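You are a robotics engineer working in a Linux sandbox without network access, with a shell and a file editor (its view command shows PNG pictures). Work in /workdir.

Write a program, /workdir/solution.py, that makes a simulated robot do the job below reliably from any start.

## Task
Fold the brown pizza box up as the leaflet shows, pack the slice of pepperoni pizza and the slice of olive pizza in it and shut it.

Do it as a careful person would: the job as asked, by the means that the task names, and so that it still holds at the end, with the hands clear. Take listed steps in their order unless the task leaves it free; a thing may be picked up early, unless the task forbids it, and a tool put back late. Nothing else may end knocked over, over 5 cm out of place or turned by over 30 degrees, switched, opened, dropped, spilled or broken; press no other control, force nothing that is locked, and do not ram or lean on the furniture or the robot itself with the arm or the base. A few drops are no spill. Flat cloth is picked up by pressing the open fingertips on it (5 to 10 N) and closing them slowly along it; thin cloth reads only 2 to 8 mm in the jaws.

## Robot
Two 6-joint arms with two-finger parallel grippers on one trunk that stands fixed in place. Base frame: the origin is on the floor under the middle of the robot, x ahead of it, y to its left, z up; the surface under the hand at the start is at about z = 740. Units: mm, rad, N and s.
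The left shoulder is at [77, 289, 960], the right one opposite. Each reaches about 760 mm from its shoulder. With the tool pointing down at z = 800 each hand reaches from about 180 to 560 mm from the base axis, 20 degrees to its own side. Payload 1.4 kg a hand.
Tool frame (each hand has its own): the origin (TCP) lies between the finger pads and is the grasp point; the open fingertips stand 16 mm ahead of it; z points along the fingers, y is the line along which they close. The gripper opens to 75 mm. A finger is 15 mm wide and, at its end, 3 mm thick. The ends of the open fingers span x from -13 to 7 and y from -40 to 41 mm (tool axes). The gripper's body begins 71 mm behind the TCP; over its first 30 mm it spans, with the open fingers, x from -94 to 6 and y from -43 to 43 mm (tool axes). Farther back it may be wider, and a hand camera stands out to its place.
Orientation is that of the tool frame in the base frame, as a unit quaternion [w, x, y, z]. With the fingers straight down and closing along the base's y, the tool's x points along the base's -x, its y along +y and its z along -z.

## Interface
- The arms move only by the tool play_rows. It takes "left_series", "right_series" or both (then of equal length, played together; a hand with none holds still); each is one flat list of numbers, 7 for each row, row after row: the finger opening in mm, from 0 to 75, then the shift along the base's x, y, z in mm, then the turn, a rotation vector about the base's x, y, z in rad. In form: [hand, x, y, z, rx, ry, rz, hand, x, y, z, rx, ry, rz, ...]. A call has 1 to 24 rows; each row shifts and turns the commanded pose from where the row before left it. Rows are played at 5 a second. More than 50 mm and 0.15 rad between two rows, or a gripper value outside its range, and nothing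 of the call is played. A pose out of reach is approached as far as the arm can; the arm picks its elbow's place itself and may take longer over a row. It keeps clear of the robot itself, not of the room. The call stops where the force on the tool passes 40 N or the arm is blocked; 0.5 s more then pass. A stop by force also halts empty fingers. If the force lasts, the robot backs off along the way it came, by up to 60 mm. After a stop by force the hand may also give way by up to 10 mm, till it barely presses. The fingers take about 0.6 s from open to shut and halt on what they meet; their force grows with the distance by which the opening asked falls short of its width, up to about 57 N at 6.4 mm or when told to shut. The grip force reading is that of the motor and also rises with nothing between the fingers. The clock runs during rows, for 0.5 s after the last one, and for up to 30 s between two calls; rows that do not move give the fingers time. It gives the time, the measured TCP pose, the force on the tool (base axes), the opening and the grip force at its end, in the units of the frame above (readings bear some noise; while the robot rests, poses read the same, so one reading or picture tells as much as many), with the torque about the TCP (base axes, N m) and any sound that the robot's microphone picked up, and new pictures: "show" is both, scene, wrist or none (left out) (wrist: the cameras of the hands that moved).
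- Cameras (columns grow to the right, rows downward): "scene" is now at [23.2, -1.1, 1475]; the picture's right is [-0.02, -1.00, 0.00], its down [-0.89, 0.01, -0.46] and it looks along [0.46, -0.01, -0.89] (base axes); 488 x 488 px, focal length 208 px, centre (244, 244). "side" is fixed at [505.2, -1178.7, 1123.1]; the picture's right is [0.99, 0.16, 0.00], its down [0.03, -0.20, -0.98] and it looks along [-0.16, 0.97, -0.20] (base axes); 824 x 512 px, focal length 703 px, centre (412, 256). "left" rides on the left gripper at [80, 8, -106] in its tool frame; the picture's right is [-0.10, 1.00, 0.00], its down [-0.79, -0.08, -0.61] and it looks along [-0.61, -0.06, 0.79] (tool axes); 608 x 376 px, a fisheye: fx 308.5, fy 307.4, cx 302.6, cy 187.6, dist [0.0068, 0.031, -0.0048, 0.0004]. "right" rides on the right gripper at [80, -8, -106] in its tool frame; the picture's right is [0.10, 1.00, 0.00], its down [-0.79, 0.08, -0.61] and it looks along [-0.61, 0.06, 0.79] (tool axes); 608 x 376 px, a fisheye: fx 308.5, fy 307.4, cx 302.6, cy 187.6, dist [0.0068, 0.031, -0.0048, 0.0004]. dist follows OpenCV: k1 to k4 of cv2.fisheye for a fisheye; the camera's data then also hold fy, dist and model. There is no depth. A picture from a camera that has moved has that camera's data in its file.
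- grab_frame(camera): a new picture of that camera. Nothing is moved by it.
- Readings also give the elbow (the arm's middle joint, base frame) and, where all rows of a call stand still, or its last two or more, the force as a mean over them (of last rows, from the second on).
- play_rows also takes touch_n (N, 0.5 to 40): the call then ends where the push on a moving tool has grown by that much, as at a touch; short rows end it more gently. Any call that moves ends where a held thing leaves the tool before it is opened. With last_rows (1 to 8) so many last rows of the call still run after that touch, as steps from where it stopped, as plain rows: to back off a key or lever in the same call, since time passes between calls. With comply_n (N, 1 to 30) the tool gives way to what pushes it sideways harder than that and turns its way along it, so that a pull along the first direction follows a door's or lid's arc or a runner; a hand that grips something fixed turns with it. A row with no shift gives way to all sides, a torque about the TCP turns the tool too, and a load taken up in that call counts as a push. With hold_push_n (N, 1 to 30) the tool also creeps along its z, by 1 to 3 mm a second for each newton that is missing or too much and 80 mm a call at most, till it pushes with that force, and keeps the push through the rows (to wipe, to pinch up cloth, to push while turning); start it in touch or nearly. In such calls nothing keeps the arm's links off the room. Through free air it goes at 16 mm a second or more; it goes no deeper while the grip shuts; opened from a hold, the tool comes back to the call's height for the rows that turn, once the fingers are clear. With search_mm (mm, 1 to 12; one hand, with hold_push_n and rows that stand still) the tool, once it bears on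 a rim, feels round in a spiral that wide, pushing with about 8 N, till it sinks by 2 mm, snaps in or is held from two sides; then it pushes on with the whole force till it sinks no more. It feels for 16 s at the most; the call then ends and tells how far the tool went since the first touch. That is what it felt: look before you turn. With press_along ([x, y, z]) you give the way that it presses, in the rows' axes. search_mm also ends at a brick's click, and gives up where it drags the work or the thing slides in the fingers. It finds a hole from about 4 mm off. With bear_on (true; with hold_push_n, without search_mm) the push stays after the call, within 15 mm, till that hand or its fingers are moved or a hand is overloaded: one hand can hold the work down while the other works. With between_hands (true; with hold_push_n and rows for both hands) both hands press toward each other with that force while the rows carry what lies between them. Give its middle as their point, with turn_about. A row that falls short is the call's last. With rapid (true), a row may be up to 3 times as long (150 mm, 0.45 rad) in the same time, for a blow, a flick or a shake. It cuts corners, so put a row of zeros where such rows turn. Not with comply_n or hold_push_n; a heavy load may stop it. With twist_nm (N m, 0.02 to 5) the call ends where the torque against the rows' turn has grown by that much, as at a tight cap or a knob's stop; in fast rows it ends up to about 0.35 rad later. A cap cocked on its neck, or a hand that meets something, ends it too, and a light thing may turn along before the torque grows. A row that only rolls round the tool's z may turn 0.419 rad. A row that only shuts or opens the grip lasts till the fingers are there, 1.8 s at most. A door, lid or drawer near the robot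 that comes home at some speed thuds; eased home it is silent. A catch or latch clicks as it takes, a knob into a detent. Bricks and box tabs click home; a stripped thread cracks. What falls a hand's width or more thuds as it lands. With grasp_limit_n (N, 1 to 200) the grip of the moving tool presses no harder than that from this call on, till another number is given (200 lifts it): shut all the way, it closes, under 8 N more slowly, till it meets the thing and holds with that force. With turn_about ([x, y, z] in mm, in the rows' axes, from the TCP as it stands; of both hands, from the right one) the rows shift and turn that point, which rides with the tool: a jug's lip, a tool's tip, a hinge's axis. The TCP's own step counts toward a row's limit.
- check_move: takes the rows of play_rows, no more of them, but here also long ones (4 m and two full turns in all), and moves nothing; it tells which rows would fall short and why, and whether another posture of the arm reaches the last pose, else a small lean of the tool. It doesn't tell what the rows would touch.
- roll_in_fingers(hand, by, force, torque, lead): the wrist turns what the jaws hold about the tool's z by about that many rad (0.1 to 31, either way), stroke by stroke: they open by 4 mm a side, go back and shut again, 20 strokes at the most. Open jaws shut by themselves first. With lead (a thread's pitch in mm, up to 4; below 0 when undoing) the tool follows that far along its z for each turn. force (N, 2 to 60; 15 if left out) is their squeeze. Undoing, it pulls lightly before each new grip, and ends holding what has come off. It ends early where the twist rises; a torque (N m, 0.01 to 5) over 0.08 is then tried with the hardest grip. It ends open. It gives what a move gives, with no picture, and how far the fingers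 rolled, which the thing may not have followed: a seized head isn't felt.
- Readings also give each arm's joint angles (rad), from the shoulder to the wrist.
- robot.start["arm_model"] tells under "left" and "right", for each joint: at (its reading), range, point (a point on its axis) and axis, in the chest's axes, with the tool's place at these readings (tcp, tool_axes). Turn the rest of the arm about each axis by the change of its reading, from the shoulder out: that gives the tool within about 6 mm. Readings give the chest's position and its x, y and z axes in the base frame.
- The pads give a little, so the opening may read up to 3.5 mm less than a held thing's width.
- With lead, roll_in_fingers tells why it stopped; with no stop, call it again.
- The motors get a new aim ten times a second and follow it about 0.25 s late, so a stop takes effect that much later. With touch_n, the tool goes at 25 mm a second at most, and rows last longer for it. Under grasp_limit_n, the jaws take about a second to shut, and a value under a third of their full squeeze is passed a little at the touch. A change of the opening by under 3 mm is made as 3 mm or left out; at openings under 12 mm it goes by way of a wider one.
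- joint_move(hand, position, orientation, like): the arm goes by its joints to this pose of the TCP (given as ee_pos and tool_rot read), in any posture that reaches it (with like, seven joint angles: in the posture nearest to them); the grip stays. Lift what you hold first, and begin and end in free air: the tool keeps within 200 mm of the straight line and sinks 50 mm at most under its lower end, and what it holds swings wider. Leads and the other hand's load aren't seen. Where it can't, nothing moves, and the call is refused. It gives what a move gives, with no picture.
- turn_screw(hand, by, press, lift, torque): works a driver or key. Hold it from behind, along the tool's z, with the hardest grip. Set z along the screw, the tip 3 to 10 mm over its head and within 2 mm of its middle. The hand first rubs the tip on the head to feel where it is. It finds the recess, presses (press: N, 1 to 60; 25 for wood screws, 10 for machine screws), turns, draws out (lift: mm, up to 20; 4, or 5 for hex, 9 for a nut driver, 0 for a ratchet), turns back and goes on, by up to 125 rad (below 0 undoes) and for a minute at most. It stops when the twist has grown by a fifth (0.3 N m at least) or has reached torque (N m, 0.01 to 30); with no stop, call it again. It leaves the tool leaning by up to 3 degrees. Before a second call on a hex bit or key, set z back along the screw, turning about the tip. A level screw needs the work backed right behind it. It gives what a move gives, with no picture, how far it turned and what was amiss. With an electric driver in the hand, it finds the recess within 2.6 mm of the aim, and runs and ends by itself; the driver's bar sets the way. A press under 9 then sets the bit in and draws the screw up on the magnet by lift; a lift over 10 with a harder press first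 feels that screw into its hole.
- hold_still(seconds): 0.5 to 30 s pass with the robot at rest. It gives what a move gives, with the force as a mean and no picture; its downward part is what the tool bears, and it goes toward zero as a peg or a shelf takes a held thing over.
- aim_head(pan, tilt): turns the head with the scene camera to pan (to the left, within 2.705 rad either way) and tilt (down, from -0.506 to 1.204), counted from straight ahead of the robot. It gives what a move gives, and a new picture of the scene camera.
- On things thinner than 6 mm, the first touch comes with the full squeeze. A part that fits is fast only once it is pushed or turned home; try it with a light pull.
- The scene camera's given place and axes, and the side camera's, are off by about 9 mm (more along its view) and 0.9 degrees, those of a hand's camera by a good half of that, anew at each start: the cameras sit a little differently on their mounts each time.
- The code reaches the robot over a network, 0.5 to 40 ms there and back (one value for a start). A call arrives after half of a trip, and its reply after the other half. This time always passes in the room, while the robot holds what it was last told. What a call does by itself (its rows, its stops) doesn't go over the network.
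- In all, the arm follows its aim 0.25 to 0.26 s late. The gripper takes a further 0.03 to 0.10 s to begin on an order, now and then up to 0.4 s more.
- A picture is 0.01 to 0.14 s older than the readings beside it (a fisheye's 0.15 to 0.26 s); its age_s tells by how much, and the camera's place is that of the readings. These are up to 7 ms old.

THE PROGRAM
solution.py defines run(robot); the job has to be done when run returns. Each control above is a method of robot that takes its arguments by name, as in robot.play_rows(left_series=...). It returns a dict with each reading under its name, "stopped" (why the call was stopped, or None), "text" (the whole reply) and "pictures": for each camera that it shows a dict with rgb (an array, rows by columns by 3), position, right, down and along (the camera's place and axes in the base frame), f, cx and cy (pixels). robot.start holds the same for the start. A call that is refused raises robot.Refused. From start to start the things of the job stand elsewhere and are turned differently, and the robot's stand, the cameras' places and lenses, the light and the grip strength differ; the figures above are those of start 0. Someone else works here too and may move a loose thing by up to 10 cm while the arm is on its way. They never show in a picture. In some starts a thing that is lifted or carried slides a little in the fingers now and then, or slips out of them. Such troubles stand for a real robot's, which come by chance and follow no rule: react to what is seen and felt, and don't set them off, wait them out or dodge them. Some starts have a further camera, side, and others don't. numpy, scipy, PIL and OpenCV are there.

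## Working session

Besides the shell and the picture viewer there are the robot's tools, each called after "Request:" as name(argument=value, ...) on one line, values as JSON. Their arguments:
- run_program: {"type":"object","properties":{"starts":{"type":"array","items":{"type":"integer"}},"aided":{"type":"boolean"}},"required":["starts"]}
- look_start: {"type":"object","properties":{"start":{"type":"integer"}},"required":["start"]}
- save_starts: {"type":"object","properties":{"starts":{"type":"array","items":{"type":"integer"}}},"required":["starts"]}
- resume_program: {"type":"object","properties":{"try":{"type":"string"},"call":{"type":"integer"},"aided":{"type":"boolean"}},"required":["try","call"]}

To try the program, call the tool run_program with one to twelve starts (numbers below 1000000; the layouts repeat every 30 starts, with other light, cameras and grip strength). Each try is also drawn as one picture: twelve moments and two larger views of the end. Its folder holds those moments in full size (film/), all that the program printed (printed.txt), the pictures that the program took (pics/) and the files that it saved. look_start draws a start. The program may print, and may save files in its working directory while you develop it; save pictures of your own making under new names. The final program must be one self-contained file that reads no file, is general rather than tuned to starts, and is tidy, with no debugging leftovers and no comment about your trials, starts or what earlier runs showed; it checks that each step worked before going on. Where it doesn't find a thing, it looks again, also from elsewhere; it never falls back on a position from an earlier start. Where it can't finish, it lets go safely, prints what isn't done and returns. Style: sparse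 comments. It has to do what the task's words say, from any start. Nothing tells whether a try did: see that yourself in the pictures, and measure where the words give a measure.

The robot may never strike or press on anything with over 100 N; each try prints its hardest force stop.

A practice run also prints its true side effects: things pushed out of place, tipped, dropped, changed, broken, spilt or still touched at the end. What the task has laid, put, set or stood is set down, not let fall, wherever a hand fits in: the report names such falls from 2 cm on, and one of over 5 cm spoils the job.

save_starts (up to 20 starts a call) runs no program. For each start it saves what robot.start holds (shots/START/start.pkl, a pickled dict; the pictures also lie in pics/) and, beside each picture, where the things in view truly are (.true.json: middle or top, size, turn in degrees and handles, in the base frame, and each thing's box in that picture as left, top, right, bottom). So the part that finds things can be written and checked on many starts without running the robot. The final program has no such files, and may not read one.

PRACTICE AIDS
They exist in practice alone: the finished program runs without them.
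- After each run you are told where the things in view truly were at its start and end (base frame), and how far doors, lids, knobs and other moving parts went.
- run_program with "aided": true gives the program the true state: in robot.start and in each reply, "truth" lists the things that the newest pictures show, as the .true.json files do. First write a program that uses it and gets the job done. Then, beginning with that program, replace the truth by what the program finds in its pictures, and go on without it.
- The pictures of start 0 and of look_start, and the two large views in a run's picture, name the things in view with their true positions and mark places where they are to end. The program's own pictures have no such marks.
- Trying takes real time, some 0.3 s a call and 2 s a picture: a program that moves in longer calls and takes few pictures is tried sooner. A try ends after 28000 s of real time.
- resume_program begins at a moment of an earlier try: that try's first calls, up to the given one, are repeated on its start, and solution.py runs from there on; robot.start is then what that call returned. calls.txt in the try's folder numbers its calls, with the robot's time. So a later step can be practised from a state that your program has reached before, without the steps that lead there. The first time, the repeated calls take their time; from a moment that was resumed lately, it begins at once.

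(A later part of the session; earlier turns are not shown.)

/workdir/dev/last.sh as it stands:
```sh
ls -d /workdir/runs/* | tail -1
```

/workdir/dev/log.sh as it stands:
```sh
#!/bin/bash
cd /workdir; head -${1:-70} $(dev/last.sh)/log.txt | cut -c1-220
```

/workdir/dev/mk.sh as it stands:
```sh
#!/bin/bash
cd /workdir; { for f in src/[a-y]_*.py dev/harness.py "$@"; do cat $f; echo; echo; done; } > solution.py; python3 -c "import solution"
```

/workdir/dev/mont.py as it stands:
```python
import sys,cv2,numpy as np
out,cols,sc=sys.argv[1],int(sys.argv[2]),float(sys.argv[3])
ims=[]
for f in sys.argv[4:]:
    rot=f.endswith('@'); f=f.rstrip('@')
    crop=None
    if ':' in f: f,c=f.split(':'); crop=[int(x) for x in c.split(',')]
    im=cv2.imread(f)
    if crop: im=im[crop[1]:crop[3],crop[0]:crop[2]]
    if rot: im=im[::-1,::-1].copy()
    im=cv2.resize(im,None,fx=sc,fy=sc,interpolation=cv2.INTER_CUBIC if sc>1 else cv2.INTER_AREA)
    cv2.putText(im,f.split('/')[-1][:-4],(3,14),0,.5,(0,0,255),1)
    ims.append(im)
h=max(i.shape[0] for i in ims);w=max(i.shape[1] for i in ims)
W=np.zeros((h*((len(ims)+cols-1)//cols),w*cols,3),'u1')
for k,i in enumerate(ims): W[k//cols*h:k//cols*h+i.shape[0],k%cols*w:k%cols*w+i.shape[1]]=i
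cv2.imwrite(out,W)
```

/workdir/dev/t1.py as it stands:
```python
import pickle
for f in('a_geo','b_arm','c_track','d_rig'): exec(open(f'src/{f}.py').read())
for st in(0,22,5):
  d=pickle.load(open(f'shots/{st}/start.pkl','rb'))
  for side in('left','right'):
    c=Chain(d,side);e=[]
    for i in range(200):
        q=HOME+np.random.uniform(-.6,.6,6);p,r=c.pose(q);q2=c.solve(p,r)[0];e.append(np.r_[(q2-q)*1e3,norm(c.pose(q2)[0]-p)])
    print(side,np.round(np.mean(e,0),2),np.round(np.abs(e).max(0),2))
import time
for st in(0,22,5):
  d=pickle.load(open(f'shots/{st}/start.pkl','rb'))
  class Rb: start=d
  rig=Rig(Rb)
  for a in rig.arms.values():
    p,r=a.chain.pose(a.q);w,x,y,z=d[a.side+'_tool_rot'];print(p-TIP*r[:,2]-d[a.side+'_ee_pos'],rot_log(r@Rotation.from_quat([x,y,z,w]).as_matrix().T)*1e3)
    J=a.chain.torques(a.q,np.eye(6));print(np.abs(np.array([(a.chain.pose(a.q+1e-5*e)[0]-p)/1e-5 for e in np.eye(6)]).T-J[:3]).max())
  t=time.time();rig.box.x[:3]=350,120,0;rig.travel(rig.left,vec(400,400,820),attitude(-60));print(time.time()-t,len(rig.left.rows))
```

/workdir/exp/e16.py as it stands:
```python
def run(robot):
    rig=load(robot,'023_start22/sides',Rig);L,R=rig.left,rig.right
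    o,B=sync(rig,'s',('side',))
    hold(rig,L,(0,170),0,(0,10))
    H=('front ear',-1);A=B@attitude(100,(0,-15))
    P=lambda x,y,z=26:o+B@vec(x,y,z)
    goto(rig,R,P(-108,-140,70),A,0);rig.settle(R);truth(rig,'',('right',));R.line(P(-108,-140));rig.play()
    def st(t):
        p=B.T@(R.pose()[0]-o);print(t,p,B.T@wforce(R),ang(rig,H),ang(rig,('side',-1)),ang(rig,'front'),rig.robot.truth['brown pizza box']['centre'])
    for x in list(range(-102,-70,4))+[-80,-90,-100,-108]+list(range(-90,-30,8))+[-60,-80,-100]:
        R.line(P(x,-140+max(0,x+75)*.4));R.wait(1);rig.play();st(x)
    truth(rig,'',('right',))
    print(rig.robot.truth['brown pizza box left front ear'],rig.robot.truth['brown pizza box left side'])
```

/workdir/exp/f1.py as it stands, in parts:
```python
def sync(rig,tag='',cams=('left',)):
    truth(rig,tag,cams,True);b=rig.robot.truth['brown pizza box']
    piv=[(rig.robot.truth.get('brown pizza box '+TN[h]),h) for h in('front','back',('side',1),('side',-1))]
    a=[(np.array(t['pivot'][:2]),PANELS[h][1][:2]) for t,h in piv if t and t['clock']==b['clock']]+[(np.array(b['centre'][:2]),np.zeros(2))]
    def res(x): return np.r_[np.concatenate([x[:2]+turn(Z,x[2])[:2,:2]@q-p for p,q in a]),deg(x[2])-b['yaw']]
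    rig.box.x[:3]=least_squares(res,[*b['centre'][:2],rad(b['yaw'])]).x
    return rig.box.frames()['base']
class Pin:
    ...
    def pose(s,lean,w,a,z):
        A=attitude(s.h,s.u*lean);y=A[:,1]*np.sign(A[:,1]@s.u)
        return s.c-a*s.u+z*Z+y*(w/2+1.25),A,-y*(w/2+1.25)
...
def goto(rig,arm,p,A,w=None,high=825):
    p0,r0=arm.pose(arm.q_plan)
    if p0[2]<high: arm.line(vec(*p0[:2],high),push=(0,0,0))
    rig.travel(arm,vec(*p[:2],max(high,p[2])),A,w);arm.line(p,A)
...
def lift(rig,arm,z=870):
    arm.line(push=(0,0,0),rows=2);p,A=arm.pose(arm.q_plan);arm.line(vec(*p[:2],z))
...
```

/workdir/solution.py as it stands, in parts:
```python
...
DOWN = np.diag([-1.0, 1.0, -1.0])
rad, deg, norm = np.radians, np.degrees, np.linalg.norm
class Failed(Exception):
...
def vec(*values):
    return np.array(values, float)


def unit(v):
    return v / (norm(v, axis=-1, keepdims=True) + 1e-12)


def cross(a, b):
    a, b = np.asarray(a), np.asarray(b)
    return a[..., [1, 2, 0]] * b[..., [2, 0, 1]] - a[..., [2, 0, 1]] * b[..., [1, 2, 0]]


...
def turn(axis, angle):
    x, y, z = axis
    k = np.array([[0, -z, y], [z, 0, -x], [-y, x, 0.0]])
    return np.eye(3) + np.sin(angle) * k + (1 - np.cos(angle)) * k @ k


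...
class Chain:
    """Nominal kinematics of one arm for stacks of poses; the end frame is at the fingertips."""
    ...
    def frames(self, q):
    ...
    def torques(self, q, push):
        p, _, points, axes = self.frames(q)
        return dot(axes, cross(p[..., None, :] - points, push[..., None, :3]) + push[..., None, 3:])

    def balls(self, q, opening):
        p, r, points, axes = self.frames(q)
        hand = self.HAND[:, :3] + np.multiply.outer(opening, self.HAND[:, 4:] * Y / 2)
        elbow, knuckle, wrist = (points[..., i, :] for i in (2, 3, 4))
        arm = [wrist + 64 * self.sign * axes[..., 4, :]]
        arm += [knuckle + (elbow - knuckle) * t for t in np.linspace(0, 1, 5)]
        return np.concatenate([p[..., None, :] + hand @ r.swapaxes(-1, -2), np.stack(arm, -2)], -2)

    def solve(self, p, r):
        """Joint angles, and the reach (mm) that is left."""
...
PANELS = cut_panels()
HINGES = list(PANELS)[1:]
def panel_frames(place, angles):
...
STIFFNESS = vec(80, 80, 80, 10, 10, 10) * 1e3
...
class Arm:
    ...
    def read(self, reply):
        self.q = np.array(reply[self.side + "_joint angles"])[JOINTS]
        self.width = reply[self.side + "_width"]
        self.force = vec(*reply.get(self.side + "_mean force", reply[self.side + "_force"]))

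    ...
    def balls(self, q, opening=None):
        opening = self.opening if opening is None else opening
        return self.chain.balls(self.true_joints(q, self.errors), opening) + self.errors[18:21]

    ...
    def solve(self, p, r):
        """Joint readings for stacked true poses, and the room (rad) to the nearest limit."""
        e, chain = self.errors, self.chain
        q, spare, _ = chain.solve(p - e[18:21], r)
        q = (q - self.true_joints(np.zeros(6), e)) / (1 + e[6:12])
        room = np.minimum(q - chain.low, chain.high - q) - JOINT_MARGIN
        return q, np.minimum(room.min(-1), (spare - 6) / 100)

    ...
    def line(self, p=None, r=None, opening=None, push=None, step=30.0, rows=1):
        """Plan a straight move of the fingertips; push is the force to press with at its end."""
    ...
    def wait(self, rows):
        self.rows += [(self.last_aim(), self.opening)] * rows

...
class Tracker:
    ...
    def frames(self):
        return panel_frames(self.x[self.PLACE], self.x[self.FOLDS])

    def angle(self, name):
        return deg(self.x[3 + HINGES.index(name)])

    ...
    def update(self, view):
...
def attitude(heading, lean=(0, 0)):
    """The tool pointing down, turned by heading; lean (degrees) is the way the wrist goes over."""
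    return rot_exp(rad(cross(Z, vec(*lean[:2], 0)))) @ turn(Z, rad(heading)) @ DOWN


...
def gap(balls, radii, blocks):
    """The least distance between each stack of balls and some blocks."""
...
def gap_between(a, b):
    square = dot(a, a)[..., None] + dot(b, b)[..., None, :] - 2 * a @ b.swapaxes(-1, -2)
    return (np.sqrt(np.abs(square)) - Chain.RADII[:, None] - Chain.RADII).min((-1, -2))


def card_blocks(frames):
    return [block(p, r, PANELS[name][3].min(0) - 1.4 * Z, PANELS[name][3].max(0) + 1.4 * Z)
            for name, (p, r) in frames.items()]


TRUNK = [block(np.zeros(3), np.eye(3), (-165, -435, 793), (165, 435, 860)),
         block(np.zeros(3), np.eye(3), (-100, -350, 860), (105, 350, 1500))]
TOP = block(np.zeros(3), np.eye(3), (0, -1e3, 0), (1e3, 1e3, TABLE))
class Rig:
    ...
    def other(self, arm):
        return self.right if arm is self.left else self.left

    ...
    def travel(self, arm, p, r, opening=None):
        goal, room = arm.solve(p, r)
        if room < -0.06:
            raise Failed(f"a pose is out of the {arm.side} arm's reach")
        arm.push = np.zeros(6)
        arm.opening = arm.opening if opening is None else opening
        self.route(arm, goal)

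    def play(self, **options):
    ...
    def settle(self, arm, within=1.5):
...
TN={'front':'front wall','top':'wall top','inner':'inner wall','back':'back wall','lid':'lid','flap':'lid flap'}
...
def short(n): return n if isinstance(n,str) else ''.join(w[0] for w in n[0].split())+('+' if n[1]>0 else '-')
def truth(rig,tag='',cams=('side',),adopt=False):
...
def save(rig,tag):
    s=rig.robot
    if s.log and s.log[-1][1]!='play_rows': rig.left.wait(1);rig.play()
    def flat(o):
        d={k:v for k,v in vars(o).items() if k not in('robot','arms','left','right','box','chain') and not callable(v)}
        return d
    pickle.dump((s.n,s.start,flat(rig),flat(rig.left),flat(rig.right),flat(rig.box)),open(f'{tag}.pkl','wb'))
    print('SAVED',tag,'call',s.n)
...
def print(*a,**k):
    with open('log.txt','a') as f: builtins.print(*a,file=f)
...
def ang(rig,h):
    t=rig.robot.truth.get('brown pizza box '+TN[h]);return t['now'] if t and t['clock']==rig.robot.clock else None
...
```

Request:
resume_program(try="023_start22", call=174, aided=true)

```text
start 22: the program crashed; ended at 274 s after 1 calls; force stops 0; side effects: none; picture: runs/027_start22/film.png
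truly, at the start (base frame, mm): brown pizza box middle [331.0, 124.0, 741.0], turned 3.0 degrees; slice of pepperoni pizza middle [505.0, -343.0, 761.0], turned -105.0 degrees; brown pizza box inside top [330.0, 125.0, 743.0], turned 3.0 degrees; slice of olive pizza middle [513.0, -236.0, 761.0], turned 77.0 degrees; brown pizza box front wall middle [336.0, 8.0, 741.0], turned to -0.0 degrees (shut 90.0, open 0.0); brown pizza box left side middle [220.0, 119.0, 741.0], turned to 0.0 degrees (shut 90.0, open 0.0); brown pizza box wall top middle [337.0, -19.0, 741.0], turned to -0.0 degrees (shut 90.0, open 0.0); brown pizza box left front ear middle [225.0, 1.0, 741.0], turned to -0.0 degrees (shut 90.0, open 0.0); brown pizza box right side middle [441.0, 129.0, 741.0], turned to 0.0 degrees (shut 90.0, open 0.0); wooden serving board middle [509.0, -290.0, 746.0], turned -5.0 degrees; brown pizza box inner wall middle [338.0, -46.0, 741.0], turned to 0.0 degrees (shut 90.0, open 0.0); brown pizza box back wall middle [325.0, 239.0, 741.0], turned to -0.0 degrees (shut 90.0, open 0.0); brown pizza box right front ear middle [446.0, 11.0, 741.0], turned to -0.0 degrees (shut 90.0, open 0.0); brown pizza box left back ear middle [215.0, 234.0, 741.0], turned to 0.0 degrees (shut 90.0, open 0.0); brown pizza box right back ear middle [436.0, 244.0, 741.0], turned to 0.0 degrees (shut 90.0, open 0.0); brown pizza box lid middle [320.0, 350.0, 741.0], turned to 0.0 degrees (shut 90.0, open 0.0)
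truly, at the end (base frame, mm): brown pizza box middle [372.0, 121.0, 742.0], turned -2.0 degrees; slice of pepperoni pizza middle [505.0, -343.0, 761.0], turned -105.0 degrees; brown pizza box inside top [372.0, 122.0, 743.0], turned -2.0 degrees; slice of olive pizza middle [513.0, -236.0, 761.0], turned 77.0 degrees; brown pizza box left side middle [280.0, 124.0, 765.0], turned to 77.0 degrees (shut 90.0, open 0.0); brown pizza box left front ear middle [277.0, 6.0, 765.0], turned to 0.7 degrees (shut 90.0, open 0.0); brown pizza box left back ear middle [284.0, 239.0, 765.0], turned to 0.7 degrees (shut 90.0, open 0.0); brown pizza box front wall middle [368.0, 5.0, 742.0], turned to 0.0 degrees (shut 90.0, open 0.0); brown pizza box back wall middle [376.0, 236.0, 741.0], turned to -0.0 degrees (shut 90.0, open 0.0); brown pizza box wall top middle [367.0, -22.0, 742.0], turned to -0.0 degrees (shut 90.0, open 0.0); brown pizza box right side middle [462.0, 118.0, 765.0], turned to 81.6 degrees (shut 90.0, open 0.0); brown pizza box inner wall middle [366.0, -49.0, 742.0], turned to -0.0 degrees (shut 90.0, open 0.0); brown pizza box right front ear middle [463.0, 1.0, 765.0], turned to -9.2 degrees (shut 90.0, open 0.0); brown pizza box right back ear middle [470.0, 232.0, 765.0], turned to -9.2 degrees (shut 90.0, open 0.0); brown pizza box left lid wing middle [279.0, 353.0, 742.0], turned to 0.0 degrees (shut 90.0, open 0.0); brown pizza box lid middle [379.0, 347.0, 741.0], turned to 0.0 degrees (shut 90.0, open 0.0)
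truly, parts that move: brown pizza box front wall turns from 90 (shut) to 0 (open) degrees: -0 at the start, -0 to -0 on the way, 0 at the end; brown pizza box left side turns from 90 (shut) to 0 (open) degrees: 0 at the start, 0 to 77 on the way, 77 at the end; brown pizza box wall top turns from 90 (shut) to 0 (open) degrees: -0 at the start, -0 to -0 on the way, -0 at the end; brown pizza box left front ear turns from 90 (shut) to 0 (open) degrees: -0 at the start, -0 to 0.7 on the way, 0.7 at the end; brown pizza box right side turns from 90 (shut) to 0 (open) degrees: 0 at the start, 0 to 81.6 on the way, 81.6 at the end; brown pizza box inner wall turns from 90 (shut) to 0 (open) degrees: 0 at the start, 0 to 0 on the way, -0 at the end; brown pizza box back wall turns from 90 (shut) to 0 (open) degrees: -0 at the start, -0 to -0 on the way, -0 at the end; brown pizza box right front ear turns from 90 (shut) to 0 (open) degrees: -0 at the start, -9.2 to -0 on the way, -9.2 at the end
Traceback (most recent call last):
  File "solution.py", line 881, in run
    hold(rig,L,(0,170),0,(0,10))
    ~~~~^^^^^^^^^^^^^^^^^^^^^^^^
  File "solution.py", line 862, in hold
    goto(rig,arm,p+Z*20,A,0);arm.line(p+Z*4,step=6);arm.line(push=(0,0,-N),rows=2);rig.play(grasp_limit_n=10)
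    ~~~~^^^^^^^^^^^^^^^^^^^^
  File "solution.py", line 808, in goto
    if p0[2]<high: arm.line(vec(*p0[:2],high),push=(0,0,0))
                   ~~~~~~~~^^^^^^^^^^^^^^^^^^^^^^^^^^^^^^^^
  File "solution.py", line 322, in line
    q, room = self.solve(p0 + (p - p0) * t, rot_exp(spin * t) @ r0)
              ~~~~~~~~~~^^^^^^^^^^^^^^^^^^^^^^^^^^^^^^^^^^^^^^^^^^^
  File "solution.py", line 281, in solve
    q, spare, _ = chain.solve(p - e[18:21], r)
    ^^^^^^^^^^^
ValueError: not enough values to unpack (expected 3, got 2)
```

```bash
cd /workdir && dev/log.sh 50; tail -1 $(dev/last.sh)/log.txt | cut -c200-700
```

```text
T 175 274s s: box [372.0, 121.0, 742.0] -2.0 t0 flap? s+=82 fe+=-9 be+=-9 w+? s-=77 fe-=1 be-=1
```

```bash
cd /workdir && sed -i 's/q, spare, _ = chain.solve/q, spare = chain.solve/' src/b_arm.py && cat > dev/dry.py <<'E'
import sys,os;sys.path.insert(0,'/workdir');os.makedirs('/tmp/dry',exist_ok=True);os.chdir('/tmp/dry');open('log.txt','w')
import solution as S,numpy as np
class Mock:
    class Refused(Exception): pass
    start={}
    def reply(s,cam=None):
        rig=s.rig;r={'stopped':None,'clock':1.0,'pictures':{}}
        for n,a in rig.arms.items(): r.update({n+'_joint angles':np.insert(a.q_plan,2,0),n+'_width':a.opening,n+'_force':[0,0,0],n+'_grip_force':0})
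        F=S.panel_frames(s.x[:3],s.x[3:17])
        r['truth']=[dict(name='brown pizza box',centre=[*s.x[:2],741],yaw=np.degrees(s.x[2]),tilt=0)]+[dict(name='brown pizza box '+S.TN[h],now=np.degrees(s.x[3+i]),pivot=F[h][0]+F[h][1]@S.PANELS[h][1]) for i,h in enumerate(S.HINGES)]
        if cam: r['pictures'][cam]=rig.robot.start['pictures'][cam]
        return r
    def play_rows(s,**k): return s.reply()
    hold_still=joint_move=play_rows
    def grab_frame(s,camera): return s.reply(camera)
m=Mock();old=S.load
def load(*a):
    m.rig=old(*a);m.x=m.rig.box.x.copy();return m.rig
S.load=load;S.run(m);print('dry ok',m.rig.robot.n)
E
python3 dev/t1.py | tail -1; dev/mk.sh exp/f1.py exp/e16.py && python3 dev/dry.py 2>&1 | tail -5
```

```text
0.18068361282348633 10
dry ok 204
```

Request:
resume_program(try="023_start22", call=174, aided=true)

```text
start 22: the program ran to its end; ended at 311 s after 33 calls; force stops 0; side effects: pizza box lid is still touched; picture: runs/028_start22/film.png
truly, at the start (base frame, mm): brown pizza box middle [331.0, 124.0, 741.0], turned 3.0 degrees; slice of pepperoni pizza middle [505.0, -343.0, 761.0], turned -105.0 degrees; brown pizza box inside top [330.0, 125.0, 743.0], turned 3.0 degrees; slice of olive pizza middle [513.0, -236.0, 761.0], turned 77.0 degrees; brown pizza box front wall middle [336.0, 8.0, 741.0], turned to -0.0 degrees (shut 90.0, open 0.0); brown pizza box left side middle [220.0, 119.0, 741.0], turned to 0.0 degrees (shut 90.0, open 0.0); brown pizza box wall top middle [337.0, -19.0, 741.0], turned to -0.0 degrees (shut 90.0, open 0.0); brown pizza box left front ear middle [225.0, 1.0, 741.0], turned to -0.0 degrees (shut 90.0, open 0.0); brown pizza box right side middle [441.0,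 129.0, 741.0], turned to 0.0 degrees (shut 90.0, open 0.0); wooden serving board middle [509.0, -290.0, 746.0], turned -5.0 degrees; brown pizza box inner wall middle [338.0, -46.0, 741.0], turned to 0.0 degrees (shut 90.0, open 0.0); brown pizza box back wall middle [325.0, 239.0, 741.0], turned to -0.0 degrees (shut 90.0, open 0.0); brown pizza box right front ear middle [446.0, 11.0, 741.0], turned to -0.0 degrees (shut 90.0, open 0.0); brown pizza box left back ear middle [215.0, 234.0, 741.0], turned to 0.0 degrees (shut 90.0, open 0.0); brown pizza box right back ear middle [436.0, 244.0, 741.0], turned to 0.0 degrees (shut 90.0, open 0.0); brown pizza box lid middle [320.0, 350.0, 741.0], turned to 0.0 degrees (shut 90.0, open 0.0)
truly, at the end (base frame, mm): brown pizza box middle [372.0, 121.0, 742.0], turned -2.0 degrees; slice of pepperoni pizza middle [505.0, -343.0, 761.0], turned -105.0 degrees; brown pizza box inside top [373.0, 122.0, 743.0], turned -2.0 degrees; slice of olive pizza middle [513.0, -236.0, 761.0], turned 77.0 degrees; brown pizza box left front ear middle [281.0, 6.0, 767.0], turned to 8.7 degrees (shut 90.0, open 0.0); brown pizza box lid middle [379.0, 347.0, 741.0], turned to 0.0 degrees (shut 90.0, open 0.0); brown pizza box back wall middle [376.0, 236.0, 741.0], turned to 0.2 degrees (shut 90.0, open 0.0); brown pizza box left back ear middle [284.0, 239.0, 765.0], turned to 0.7 degrees (shut 90.0, open 0.0); brown pizza box wall top middle [368.0, -22.0, 742.0], turned to 1.3 degrees (shut 90.0, open 0.0); brown pizza box inner wall middle [367.0, -49.0, 742.0], turned to 1.4 degrees (shut 90.0, open 0.0); brown pizza box right back ear middle [470.0, 233.0, 765.0], turned to -9.2 degrees (shut 90.0, open 0.0); brown pizza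 box front wall middle [369.0, 5.0, 742.0], turned to -0.9 degrees (shut 90.0, open 0.0); brown pizza box left lid wing middle [279.0, 353.0, 742.0], turned to 0.1 degrees (shut 90.0, open 0.0); brown pizza box right lid wing middle [480.0, 347.0, 742.0], turned to 0.1 degrees (shut 90.0, open 0.0); brown pizza box left side middle [281.0, 124.0, 765.0], turned to 77.1 degrees (shut 90.0, open 0.0); brown pizza box lid flap middle [382.0, 453.0, 741.0], turned to 0.0 degrees (shut 90.0, open 0.0)
truly, parts that move: brown pizza box front wall turns from 90 (shut) to 0 (open) degrees: -0 at the start, -5.8 to -0 on the way, -0.9 at the end; brown pizza box left side turns from 90 (shut) to 0 (open) degrees: 0 at the start, 0 to 107.8 on the way, 77.1 at the end; brown pizza box wall top turns from 90 (shut) to 0 (open) degrees: -0 at the start, -0 to 2.2 on the way, 1.3 at the end; brown pizza box left front ear turns from 90 (shut) to 0 (open) degrees: -0 at the start, -0 to 22.1 on the way, 8.7 at the end; brown pizza box right side turns from 90 (shut) to 0 (open) degrees: 0 at the start, 0 to 81.6 on the way, 81.6 at the end; brown pizza box inner wall turns from 90 (shut) to 0 (open) degrees: 0 at the start, 0 to 2.3 on the way, 1.4 at the end; brown pizza box back wall turns from 90 (shut) to 0 (open) degrees: -0 at the start, -0 to 1.2 on the way, 0.2 at the end; brown pizza box right front ear turns from 90 (shut) to 0 (open) degrees: -0 at the start, -9.2 to -0 on the way, -9.2 at the end
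```

```bash
cd /workdir && dev/log.sh 50; tail -1 $(dev/last.sh)/log.txt | cut -c200-700
```

```text
T 175 274s s: box [372.0, 121.0, 742.0] -2.0 t0 flap? s+=82 fe+=-9 be+=-9 w+? s-=77 fe-=1 be-=1
T 182 289s : box [372.0, 121.0, 741.0] -2.0 t0 s+? fe+? be+=-9 s-=77 fe-=1 be-=1
-102 [-100.7 -138.2   27.7] [ 0.   0.2 -2.4] 1.0 77.0 0.0 [372.0, 121.0, 742.0]
-98 [ -98.5 -139.6   27.4] [ 0.2  0.2 -2.3] 3.1 77.0 0.0 [372.0, 121.0, 742.0]
-94 [ -96.8 -140.2   26.6] [ 0.4  0.  -1.7] 6.0 77.0 0.0 [372.0, 121.0, 742.0]
-90 [ -93.1 -140.3   27. ] [ 0.6  0.2 -2.4] 8.3 79.3 0.0 [372.0, 121.0, 742.0]
-86 [ -89.9 -140.    27.5] [ 0.7  0.2 -2.6] 9.7 81.8 0.0 [372.0, 121.0, 742.0]
-82 [ -86.3 -139.8   27.4] [ 0.7 -0.  -2.1] 11.2 84.7 0.0 [372.0, 121.0, 742.0]
-78 [ -83.2 -139.6   26.3] [ 0.8 -0.  -1.9] 12.9 88.3 0.0 [372.0, 121.0, 742.0]
-74 [ -79.5 -139.    26. ] [ 0.8 -0.2 -1.5] 13.9 91.1 0.0 [372.0, 121.0, 742.0]
-80 [ -84.6 -143.5   23.2] [0.8 0.1 1.1] 8.6 90.0 0.0 [372.0, 121.0, 742.0]
-90 [ -93.7 -142.9   23.4] [0.7 0.4 1.1] 5.0 82.0 0.0 [372.0, 121.0, 742.0]
-100 [-101.1 -141.1   23.3] [0.3 0.1 1.9] 1.3 77.0 0.0 [372.0, 121.0, 741.0]
-108 [-109.2 -142.1   23.4] [0.2 0.1 2.2] 1.3 77.0 0.0 [372.0, 121.0, 742.0]
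-90 [ -92.5 -139.5   26.5] [ 0.2  0.  -1.3] 8.9 80.0 0.0 [372.0, 121.0, 742.0]
-82 [ -85.3 -139.9   25.8] [ 0.4 -0.2 -1. ] 11.3 85.5 0.0 [372.0, 121.0, 742.0]
-74 [ -77.8 -139.5   24.7] [ 0.4 -0.3 -0.4] 14.5 93.2 0.0 [372.0, 121.0, 742.0]
-66 [ -72.6 -138.7   24. ] [ 0.7 -0.2 -0.1] 20.5 95.4 -0.1 [372.0, 121.0, 742.0]
-58 [ -70.1 -138.4   24.9] [ 1.5  0.2 -1.1] 20.5 98.3 -1.4 [372.0, 121.0, 742.0]
-50 [ -66.9 -138.    24.5] [ 2.   0.4 -0.9] 20.6 103.4 -3.7 [372.0, 121.0, 743.0]
-42 [ -65.1 -138.    23.5] [ 2.8  0.6 -0.7] 20.7 105.7 -4.7 [372.0, 121.0, 743.0]
-34 [ -63.6 -137.3   23.1] [ 3.7  0.8 -0.7] 20.9 107.8 -5.8 [372.0, 121.0, 744.0]
-60 [ -69.1 -141.9   23. ] [1.4 0.4 0.9] 22.1 96.5 -1.4 [372.0, 121.0, 743.0]
-80 [ -84.8 -145.2   23.7] [0.6 0.2 1.9] 13.1 84.5 -1.0 [372.0, 121.0, 742.0]
-100 [-102.8 -142.3   23.8] [ 0.3 -0.1  2.4] 8.7 77.1 -0.9 [372.0, 121.0, 742.0]
T 207 311s : box [372.0, 121.0, 742.0] -2.0 t0 front=-1 top=1 inner=1 s+? fe+? be+=-9 s-=77 fe-=9 be-=1
{'name': 'brown pizza box left front ear', 'centre': [281.0, 6.0, 767.0], 'handles': [[286.0, -16.0, 758.0]], 'moves': 'turns', 'axis': [-0.22, 0.01, 0.97], 'pivot': [278.0, 35.0, 766.0], 'now': 8.7, 'shut_open': [90.0, 
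 'shut_open': [90.0, 0.0], 'clock': 311.1} {'name': 'brown pizza box left side', 'centre': [281.0, 124.0, 765.0], 'moves': 'turns', 'axis': [0.03, 1.0, 0.0], 'pivot': [286.0, 123.0, 742.0], 'now': 77.1, 'shut_open': [90.0, 0.0], 'clock': 311.1}
```

```bash
cd /workdir
cat > exp/f2.py <<'E'
FINGER_EDGES=unit(np.array([[x,y,-1] for x in(0,-.88) for y in(.25,-.25)]))
def margin(rig,arm,P,R,W,F,blocks=(),near=None):
    """P (v,n,3) world"""
    q,room=arm.solve(P,R);qc=q+arm.chain.torques(q,F)/STIFFNESS
    m=np.minimum(room,np.minimum(qc-arm.chain.low,arm.chain.high-qc).min(-1)-.04).min(-1)*150
    ok=m>0
    if ok.any():
        told,true=arm.chain.balls(qc[ok],W[ok]),arm.balls(q[ok],W[ok])
        g=np.min([gap(told[...,:-3,:],Chain.RADII[:-3],TRUNK)-10,gap(true,Chain.RADII,rig.things.values())-10,gap(true[...,4:,:],Chain.RADII[4:],[TOP,*blocks])*3],0)
        m[ok]=np.minimum(m[ok],g.min(-1))
        if near is not None:
            g=np.minimum(gap_between(told[:,:,None],near[0]).min((1,2))-15,gap_between(true[:,:,None],near[1]).min((1,2))-5);m[ok]=np.minimum(m[ok],g)
    return m,q,qc
def ear_path(rig,H,top,h0,h1,lean,ts,rho=46):
    x=rig.box.x[3:17].copy();i=HINGES.index(H);par,pt,out,_=PANELS[H];p0,r0=rig.box.frames()[par];o=[]
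    for t in ts:
        r=r0@turn(cross(out,Z),rad(t));m=r[:,2];A=attitude(h0+(h1-h0)*t/top,lean)
        for _ in range(2):
            e=FINGER_EDGES@A.T;k=(e@m).argmax();A=turn(unit(cross(m,e[k])),max(0,np.arcsin(e[k]@m)+rad(-4 if t<60 else 3)))@A
        p=p0+r0@vec(99.5*H[1],pt[1],0)+r@out*rho-m*(1.4+6*abs(m@A[:,0])+2.5*abs(m@A[:,1]))
        o.append((p,A,0,np.r_[m*1.4*np.clip((t-ts[0]-10)/16,0,1),0,0,0]))
    return [np.array(v,float) for v in zip(*o)]
def ear2(rig,H,top):
    o,B=rig.box.frames()['base'];t0=rig.box.angle(H)-12;blocks=card_blocks(rig.box.frames());C=[]
    for arm in rig.arms.values():
        d=o+B@PANELS[H][1]-arm.chain.foot;az=deg(np.arctan2(d[1],d[0]));u=unit(d[:2])
        V=[(az+a,az+b,-u*l) for a in range(-100,101,25) for b in range(-100,101,25) if abs(a-b)<=100 for l in(0,20)]
        T=[np.array(v) for v in zip(*[ear_path(rig,H,top,*v,np.linspace(t0,top,6)) for v in V])]
        m,q,qc=margin(rig,arm,*T,blocks);tilt=deg(np.arccos(-T[1][...,2,2])).mean(1)
        C+=[(min(m[k],25)-tilt[k]-abs(V[k][0]-V[k][1])/20,m[k],arm,V[k],q[k],qc[k]) for k in np.nonzero(m>0)[0]]
    C.sort(key=lambda c:-c[0])
    for sc,m,arm,v,q,qc in C[:40]:
        oth=rig.other(arm);near=arm.chain.balls(qc,0.),arm.balls(q,0.)
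        S=[vec(x,y,2) for x in(-60,0,60) for y in(-175,-60,0,60,170,240) if abs(x)<50 or abs(y)>100];Hs=[]
        for s_ in S:
            d=o+B@s_-oth.chain.foot;az=deg(np.arctan2(d[1],d[0]))
            for h in(-60,0,60):
                for l in[(0,0)]+[l*vec(np.cos(a),np.sin(a)) for l in(18,36) for a in np.arange(8)*np.pi/4]: Hs.append((o+B@s_,attitude(az+h,l),norm(s_-PANELS[H][1])/10+norm(l)/3))
        P,R,cost=[np.array(x) for x in zip(*Hs)];n=len(P)
        hm,_,_=margin(rig,oth,P[:,None],R[:,None],np.zeros((n,1)),np.tile(vec(0,0,-20,0,0,0),(n,1,1)),blocks,near)
        if hm.max()>5: break
    else: raise Failed('no ear plan')
    k=np.where(hm>5,np.minimum(hm,25)-cost,-1e3).argmax();print('ear',H,len(C),arm.side,round(m),v,'holder',B.T@(P[k]-o),round(hm[k]))
    park(rig,arm);rig.play()
    goto(rig,oth,P[k]+Z*18,R[k],0);oth.line(P[k]+Z*2,step=6);oth.line(push=(0,0,-20),rows=3);rig.play(grasp_limit_n=10)
    P,R,W,F=ear_path(rig,H,top,*v,np.linspace(t0,top,18))
    goto(rig,arm,P[0]+Z*45,R[0],0);arm.line(P[0]);rig.settle(arm,2.5)
    for i,(p,r,f) in enumerate(zip(P,R,F)):
        arm.line(p,r,push=f)
        if i in(3,6,10,17): arm.wait(1);rig.play();truth(rig,'',(arm.side,)) if i==3 else 0;print('   ',ang(rig,H),ang(rig,PANELS[H][0]),B.T@(arm.pose()[0]-p),rig.robot.truth['brown pizza box']['centre'])
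    for i in(15,13,11,9): arm.line(P[i],R[i],push=(0,0,0))
    lift(rig,arm,830);rig.play();lift(rig,oth,830);rig.play();sync(rig,'ear',(arm.side,))
def park(rig,arm):
    p0,r0=arm.pose(arm.q_plan)
    if p0[2]<825: lift(rig,arm,825)
    rig.travel(arm,vec(340,arm.sign*380,900),DOWN)
E
cat > exp/e17.py <<'E'
def run(robot):
    rig=load(robot,'023_start22/sides',Rig);L,R=rig.left,rig.right
    sync(rig,'s',('side',))
    for H,t in((('front ear',-1),153),(('front ear',1),153),(('back ear',1),162),(('back ear',-1),162)): ear2(rig,H,t);save(rig,short(H))
    sync(rig,'end',('side','left'));save(rig,'ears')
E
dev/mk.sh exp/f1.py exp/f2.py exp/e17.py && time python3 dev/dry.py 2>&1 | tail -5; grep ^ear /tmp/dry/log.txt
```

```text
                                                                                                         ~~~~^^^^^^^^^
  File "/workdir/solution.py", line 919, in ear2
    else: raise Failed('no ear plan')
          ^^^^^^^^^^^^^^^^^^^^^^^^^^^
solution.Failed: no ear plan
ear ('front ear', -1) 7 right 0 (np.float64(84.49085166356303), np.float64(34.490851663563035), array([-0., -0.])) holder [-60. 170.   2.] 39
real	0m1.817s
user	0m1.892s
sys	0m0.124s
```

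```bash
cd /workdir && cat > /tmp/d.py <<'E'
exec(open('/workdir/dev/dry.py').read().split('S.load=load')[0])
from solution import *
import builtins;P_=builtins.print
rig=S.load(m,'023_start22/sides',S.Rig);H=('front ear',1);arm=rig.right
for v in((0,0,(0,-20)),(0,-50,(0,0)),(-40,-50,(-14,-14))):
  P,R,W,F=ear_path(rig,H,153,*v,np.linspace(-20,153,6));q,room=arm.solve(P,R)
  t=arm.balls(q,W)
  P_(v,'\n',np.c_[P,deg(np.arcsin(-R[:,:2,2])),deg(q),room*150,gap(t[...,4:,:],Chain.RADII[4:],[TOP,*card_blocks(rig.box.frames())])])
E
python3 /tmp/d.py
```

```text
(0, 0, (0, -20)) 
 [[478.8 -11.8 750.9  12.  -16.9  24.9  87.5  13.6  83.4  68.5  21.6 -44.4  22.4]
 [451.9 -16.8 754.8   2.2 -20.7  25.5  60.9  64.6  47.7  69.6  29.5  67.1  25. ]
 [426.3  -4.8 758.7  -0.  -20.   28.7  54.2  76.2  40.   71.8  32.9 104.8  30.9]
 [412.3  21.9 760.9  -0.  -20.   32.4  54.1  75.9  39.3  72.5  36.6 103.7  19.5]
 [415.4  48.2 760.5  -9.6 -28.9  33.6  47.4  93.3  14.3  71.3  48.4 166.6  16.7]
 [432.7  68.7 758.1 -27.8 -26.8  39.4  44.1 105.   -9.1  86.5  50.3 168.2  22.3]]
(0, -50, (0, 0)) 
 [[478.7 -11.8 750.9   6.    1.8  31.1  86.2  13.6  87.   87.5  25.6 -68.6  18.3]
 [451.7 -16.7 754.9   6.3  -1.7  30.1  85.5  13.6  86.2  84.3  38.9 -11.8  25.6]
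 [426.7  -5.4 758.6   5.8  -7.2  30.4  64.5  55.2  62.1  79.9  50.9  42.   29.6]
 [412.5  19.5 760.8   0.9 -15.7  31.5  53.6  77.4  41.8  75.4  64.5 108.8  21.3]
 [415.8  48.7 760.5  -6.5 -11.1  36.9  52.   78.9  37.6  84.3  79.2  92.6  28.6]
 [434.4  69.5 757.8 -13.3  -3.4  41.3  54.   74.8  39.4  95.3 103.5  29.1  33.6]]
(-40, -50, (-14, -14)) 
 [[478.2 -11.9 751.   17.   -5.5  25.3  88.1  13.6  92.1  76.7  57.  -77.4  18.2]
 [451.8 -16.8 754.8   1.9 -20.3  23.6  57.8  72.7  43.3  69.9  61.5  92.5  25.9]
 [426.7  -5.3 758.6 -13.1 -14.8  30.5  42.4  99.7  19.2  83.2  77.4  97.3  38.9]
 [412.5  18.6 760.8 -13.9 -13.9  34.8  41.8 100.1  19.   85.8  83.4  81.6  38.8]
 [415.4  48.1 760.5 -13.9 -13.9  37.7  45.2  94.1  21.6  86.8  88.4  68.4  32.6]
 [433.7  69.2 757.9 -16.6 -14.   38.9  48.6  89.2  20.7  88.8  93.5  55.1  24.5]]
```

```bash
cd /workdir && python3 - <<'E'
s=open('exp/f2.py').read()
s=s.replace("V=[(az+a,az+b,-u*l) for a in range(-100,101,25) for b in range(-100,101,25) if abs(a-b)<=100 for l in(0,20)]","V=[(round(az+a),round(az+b),B[:2,1]*arm.sign*l) for a in range(-100,101,25) for b in range(-100,101,25) if abs(a-b)<=100 for l in(0,16,32)]")
open('exp/f2.py','w').write(s)
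E
dev/mk.sh exp/f1.py exp/f2.py exp/e17.py && time python3 dev/dry.py 2>&1 | tail -2; grep ^ear /tmp/dry/log.txt
```

```text
          ^^^^^^^^^^^^^^^^^^^^^^^^^^^
solution.Failed: no ear plan
ear ('front ear', -1) 7 right 1 (84, 34, array([-0., -0.])) holder [-60. 170.   2.] 39
real	0m2.337s
user	0m2.421s
sys	0m0.115s
```

```bash
cd /workdir && cat > /tmp/d.py <<'E'
exec(open('/workdir/dev/dry.py').read().split('S.load=load')[0])
from solution import *
import builtins;P_=builtins.print
rig=S.load(m,'023_start22/sides',S.Rig);H=('front ear',1);arm=rig.right
for v in((0,0,(0,-32)),):
  P,R,W,F=ear_path(rig,H,153,*v,np.linspace(-20,153,6));q,room=arm.solve(P,R)
  t=arm.balls(q,W);m,_,qc=margin(rig,arm,P[None],R[None],W[None],F[None])
  P_(v,m,'\n',np.c_[deg(q),deg(qc[0]),room*150,gap(t[...,4:,:],Chain.RADII[4:],[TOP,*card_blocks(rig.box.frames())]),gap(t[...,:-3,:],Chain.RADII[:-3],TRUNK)])
E
python3 /tmp/d.py
```

```text
(0, 0, (0, -32)) [-29.5] 
 [[ 21.6  89.3  13.6  80.7  56.7  15.8  21.6  89.3  13.6  80.7  56.7  15.8 -29.5  20.  231.4]
 [ 22.3  56.2  77.8  32.8  60.   28.5  22.7  56.3  78.   34.2  59.   28.6 110.3  26.6 180.3]
 [ 25.   51.8  85.6  27.9  60.6  31.5  25.4  51.8  85.7  28.3  59.3  31.7 138.5  28.8 155. ]
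 [ 28.8  51.2  86.4  25.8  61.7  35.6  29.2  51.1  86.3  25.   60.7  35.9 141.2  13.4 141.4]
 [ 30.9  49.7  92.4  12.8  62.1  43.8  31.   49.5  92.1  11.4  61.9  44.  142.3   3.7 131.5]
 [ 35.8  45.4 108.6 -18.1  76.2  51.7  35.6  45.3 108.3 -19.5  76.9  51.8 158.8   9.8 110.8]]
```

```bash
cd /workdir && python3 - <<'E'
s=open('exp/f2.py').read()
s=s.replace("""            e=FINGER_EDGES@A.T;k=(e@m).argmax();A=turn(unit(cross(m,e[k])),max(0,np.arcsin(e[k]@m)+rad(-4 if t<60 else 3)))@A
""","""            n=unit((r0@turn(cross(out,Z),rad(max(t,15))))[:,2]*vec(1,1,0))
            e=FINGER_EDGES@A.T;k=(e@n).argmax();A=turn(unit(cross(n,e[k])),max(0,np.arcsin(e[k]@n)+rad(np.interp(t,[45,120],[3,-8]))))@A
""")
open('exp/f2.py','w').write(s)
E
dev/mk.sh exp/f1.py exp/f2.py exp/e17.py && time python3 dev/dry.py 2>&1 | tail -2; grep ^ear /tmp/dry/log.txt
```

```text
dry ok 227
ear ('front ear', -1) 28 left 8 (-78, -153, array([0., 0.])) holder [  60. -175.    2.] 9
ear ('front ear', 1) 62 right 31 (-62, -62, array([ -0.5, -16. ])) holder [ 0. 60.  2.] 29
ear ('back ear', 1) 125 left 33 (37, 62, array([0., 0.])) holder [  60. -175.    2.] 60
ear ('back ear', -1) 41 left 17 (77, 77, array([0., 0.])) holder [ -60. -175.    2.] 44
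real	0m5.313s
user	0m5.288s
sys	0m0.223s
```

Request:
resume_program(try="023_start22", call=174, aided=true)

```text
start 22: the program crashed; ended at 322 s after 20 calls; force stops 1, the hardest at 73 N; side effects: pizza box is still touched; picture: runs/029_start22/film.png
truly, at the start (base frame, mm): brown pizza box middle [331.0, 124.0, 741.0], turned 3.0 degrees; slice of pepperoni pizza middle [505.0, -343.0, 761.0], turned -105.0 degrees; brown pizza box inside top [330.0, 125.0, 743.0], turned 3.0 degrees; slice of olive pizza middle [513.0, -236.0, 761.0], turned 77.0 degrees; brown pizza box front wall middle [336.0, 8.0, 741.0], turned to -0.0 degrees (shut 90.0, open 0.0); brown pizza box left side middle [220.0, 119.0, 741.0], turned to 0.0 degrees (shut 90.0, open 0.0); brown pizza box wall top middle [337.0, -19.0, 741.0], turned to -0.0 degrees (shut 90.0, open 0.0); brown pizza box left front ear middle [225.0, 1.0, 741.0], turned to -0.0 degrees (shut 90.0, open 0.0); brown pizza box right side middle [441.0, 129.0, 741.0], turned to 0.0 degrees (shut 90.0, open 0.0); wooden serving board middle [509.0, -290.0, 746.0], turned -5.0 degrees; brown pizza box inner wall middle [338.0, -46.0, 741.0], turned to 0.0 degrees (shut 90.0, open 0.0); brown pizza box back wall middle [325.0, 239.0, 741.0], turned to -0.0 degrees (shut 90.0, open 0.0); brown pizza box right front ear middle [446.0, 11.0, 741.0], turned to -0.0 degrees (shut 90.0, open 0.0); brown pizza box left back ear middle [215.0, 234.0, 741.0], turned to 0.0 degrees (shut 90.0, open 0.0); brown pizza box right back ear middle [436.0, 244.0, 741.0], turned to 0.0 degrees (shut 90.0, open 0.0); brown pizza box lid middle [320.0, 350.0, 741.0], turned to 0.0 degrees (shut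 90.0, open 0.0)
truly, at the end (base frame, mm): brown pizza box middle [373.0, 126.0, 741.0], turned -1.0 degrees; slice of pepperoni pizza middle [505.0, -343.0, 761.0], turned -105.0 degrees; brown pizza box inside top [373.0, 128.0, 743.0], turned -1.0 degrees; slice of olive pizza middle [513.0, -236.0, 761.0], turned 77.0 degrees; brown pizza box right front ear middle [470.0, 7.0, 762.0], turned to -6.5 degrees (shut 90.0, open 0.0); brown pizza box back wall middle [375.0, 242.0, 742.0], turned to 0.1 degrees (shut 90.0, open 0.0); brown pizza box left back ear middle [281.0, 243.0, 764.0], turned to 0.6 degrees (shut 90.0, open 0.0); brown pizza box left side middle [278.0, 128.0, 764.0], turned to 71.5 degrees (shut 90.0, open 0.0); brown pizza box right side middle [470.0, 125.0, 763.0], turned to 63.8 degrees (shut 90.0, open 0.0); brown pizza box right back ear middle [474.0, 240.0, 762.0], turned to -6.5 degrees (shut 90.0, open 0.0); brown pizza box wall top middle [370.0, -17.0, 742.0], turned to -0.0 degrees (shut 90.0, open 0.0); brown pizza box front wall middle [370.0, 11.0, 742.0], turned to 0.1 degrees (shut 90.0, open 0.0); brown pizza box inner wall middle [369.0, -44.0, 742.0], turned to 0.0 degrees (shut 90.0, open 0.0); brown pizza box left front ear middle [304.0, 35.0, 773.0], turned to 80.4 degrees (shut 90.0, open 0.0); brown pizza box lid middle [377.0, 353.0, 742.0], turned to -0.2 degrees (shut 90.0, open 0.0); brown pizza box left lid wing middle [276.0, 358.0, 742.0], turned to 0.0 degrees (shut 90.0, open 0.0)
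truly, parts that move: brown pizza box front wall turns from 90 (shut) to 0 (open) degrees: -0 at the start, -0 to 0.1 on the way, 0.1 at the end; brown pizza box left side turns from 90 (shut) to 0 (open) degrees: 0 at the start, 0 to 82 on the way, 71.5 at the end; brown pizza box wall top turns from 90 (shut) to 0 (open) degrees: -0 at the start, -0 to -0 on the way, -0 at the end; brown pizza box left front ear turns from 90 (shut) to 0 (open) degrees: -0 at the start, -0 to 154.5 on the way, 80.4 at the end; brown pizza box right side turns from 90 (shut) to 0 (open) degrees: 0 at the start, 0 to 81.6 on the way, 63.8 at the end; brown pizza box inner wall turns from 90 (shut) to 0 (open) degrees: 0 at the start, 0 to 0 on the way, 0 at the end; brown pizza box back wall turns from 90 (shut) to 0 (open) degrees: -0 at the start, -0 to 0.3 on the way, 0.1 at the end; brown pizza box right front ear turns from 90 (shut) to 0 (open) degrees: -0 at the start, -13.3 to -0 on the way, -6.5 at the end
Traceback (most recent call last):
  File "solution.py", line 940, in run
    for H,t in((('front ear',-1),153),(('front ear',1),153),(('back ear',1),162),(('back ear',-1),162)): ear2(rig,H,t);save(rig,short(H))
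                                                                                                         ~~~~^^^^^^^^^
  File "solution.py", line 925, in ear2
    goto(rig,arm,P[0]+Z*45,R[0],0);arm.line(P[0]);rig.settle(arm,2.5)
                                                  ~~~~~~~~~~^^^^^^^^^
  File "solution.py", line 696, in settle
    self.play()
    ~~~~~~~~~^^
  File "solution.py", line 679, in play
    reply = self.robot.play_rows(**series, **options)
  File "solution.py", line 722, in g
    if s.strict and (r.get('stopped') or any('out of reach' in k for k in r)): raise RuntimeError('abort')
                                                                               ^^^^^^^^^^^^^^^^^^^^^^^^^^^
RuntimeError: abort
```

```bash
cd /workdir && dev/log.sh 50 | grep -v SAVED
```

```text
T 175 274s s: box [372.0, 121.0, 742.0] -2.0 t0 flap? s+=82 fe+=-9 be+=-9 w+? s-=77 fe-=1 be-=1
ear ('front ear', -1) 28 left 8 (-78, -153, array([0., 0.])) holder [  60. -175.    2.] 9
T 182 294s : box [371.0, 124.0, 742.0] -2.0 t0 lid? flap? s+=82 fe+=-9 be+=-9 w+? s-=79 fe-=18 be-=1
    18.0 79.1 [ 0.9 -2.5 -0.4] [371.0, 124.0, 742.0]
    45.1 82.0 [-0.6  4.1 -1.8] [371.0, 124.0, 742.0]
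    88.3 78.1 [-4.4  5.4 -0.9] [371.0, 124.0, 742.0]
    154.5 71.8 [-3.7  1.2 -3.6] [371.0, 124.0, 742.0]
T 188 305s ear: box [371.0, 125.0, 742.0] -2.0 t0 flap? s+=82 fe+=-9 be+=-9 w+? s-=72 fe-=80 be-=1 w-?
ear ('front ear', 1) 62 right 31 (-62, -62, array([ -0.5, -16. ])) holder [ 0. 60.  2.] 29
  [194 stopped] stopped in row 2 (right hand): the force on the tool passed its limit at 73 N (the readings are from after the stop); the commanded pose is now the measured one
```

```bash
cd /workdir && ls runs/029_start22/film; tail -3 runs/029_start22/calls.txt | cut -c1-600; python3 dev/mont.py dev/m.png 2 1.0 runs/029_start22/film/10* runs/029_start22/film/11*
```

```text
00_274s.png
01_274s.png
02_290s.png
03_290s.png
04_290s.png
05_290s.png
06_309s.png
07_309s.png
08_309s.png
09_309s.png
10_322s.png
11_322s.png
192 316.0 s play_rows
193 320.9 s play_rows
194 322.2 s play_rows
```

View /workdir/runs/029_start22/film.png

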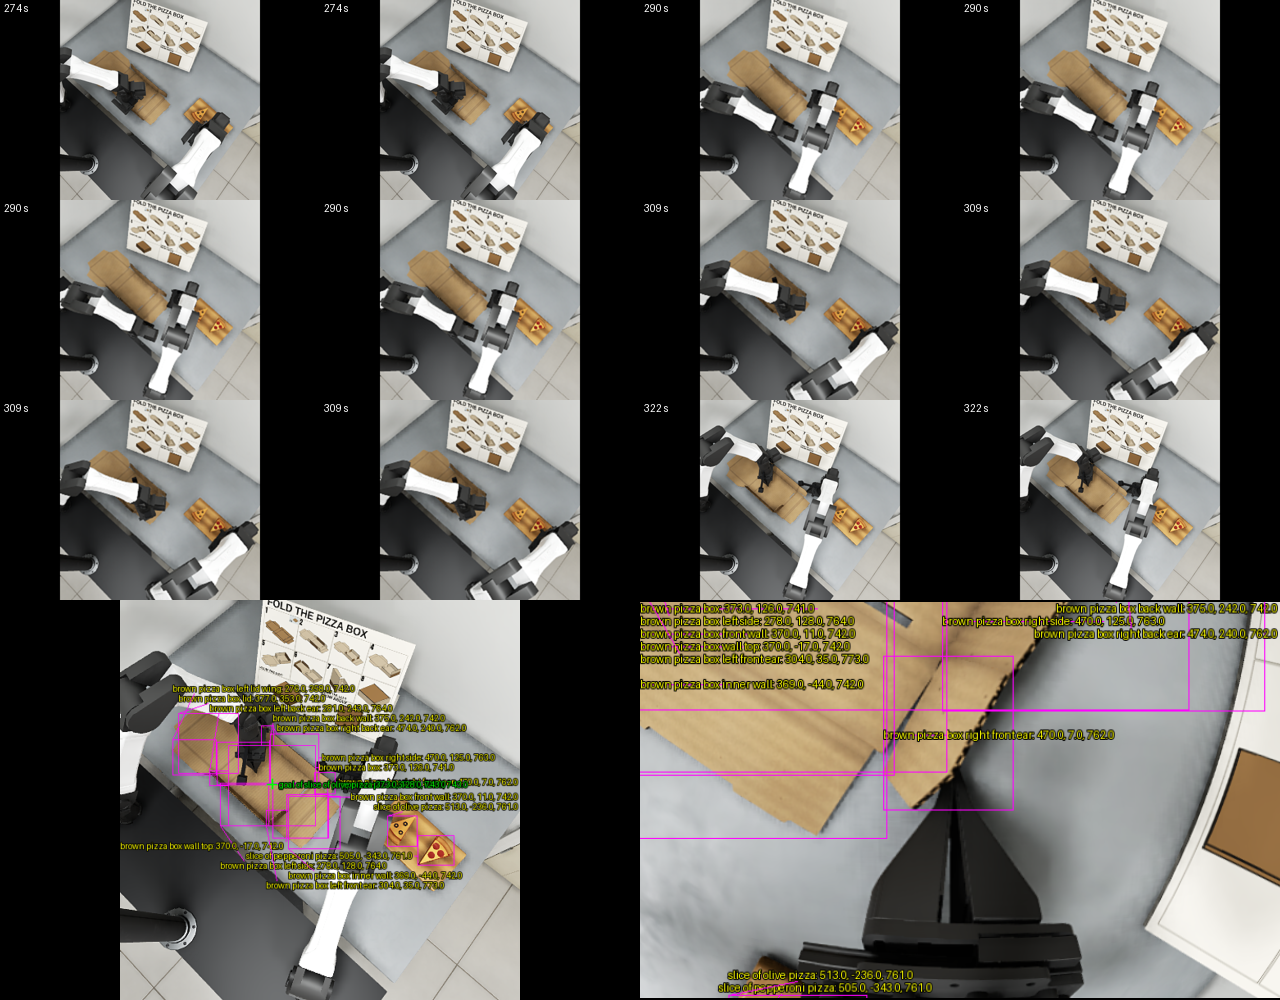

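```bash
cd /workdir
python3 - <<'E'
s=open('exp/f2.py').read()
s=s.replace("goto(rig,arm,P[0]+Z*45,R[0],0);arm.line(P[0]);rig.settle(arm,2.5)","out=B[:,0]*H[1];goto(rig,arm,P[0]+Z*60+out*16,R[0],0);arm.line(P[0]+out*6,step=10);rig.settle(arm,2.5)")
open('exp/f2.py','w').write(s)
E
cat > exp/e17.py <<'E'
def run(robot):
    rig=load(robot,'029_start22/fe-',Rig);L,R=rig.left,rig.right
    sync(rig,'s',('side',))
    for H,t in((('front ear',1),153),(('back ear',1),164),(('back ear',-1),164)): ear2(rig,H,t)
    sync(rig,'end',('side','left'));save(rig,'ears0')
    park(rig,R);rig.play()
    for sg in(1,-1):
        o,B=sync(rig);A=B@attitude(-90)
        goto(rig,L,o+B@vec(sg*125,0,70),A,0);L.line(o+B@vec(sg*125,0,35),step=10);L.line(o+B@vec(sg*91,0,35),step=6);L.wait(2);rig.play();sync(rig,'in')
        L.line(o+B@vec(sg*120,0,35),step=6);lift(rig,L,830);rig.play()
    sync(rig,'end',('side','left'));save(rig,'ears')
E
grep SAVED runs/029_start22/log.txt; dev/mk.sh exp/f1.py exp/f2.py exp/e17.py && python3 dev/dry.py 2>&1 | tail -2
```

```text
SAVED fe- call 189
    raise Failed(f"a pose is out of the {arm.side} arm's reach")
solution.Failed: a pose is out of the left arm's reach
```

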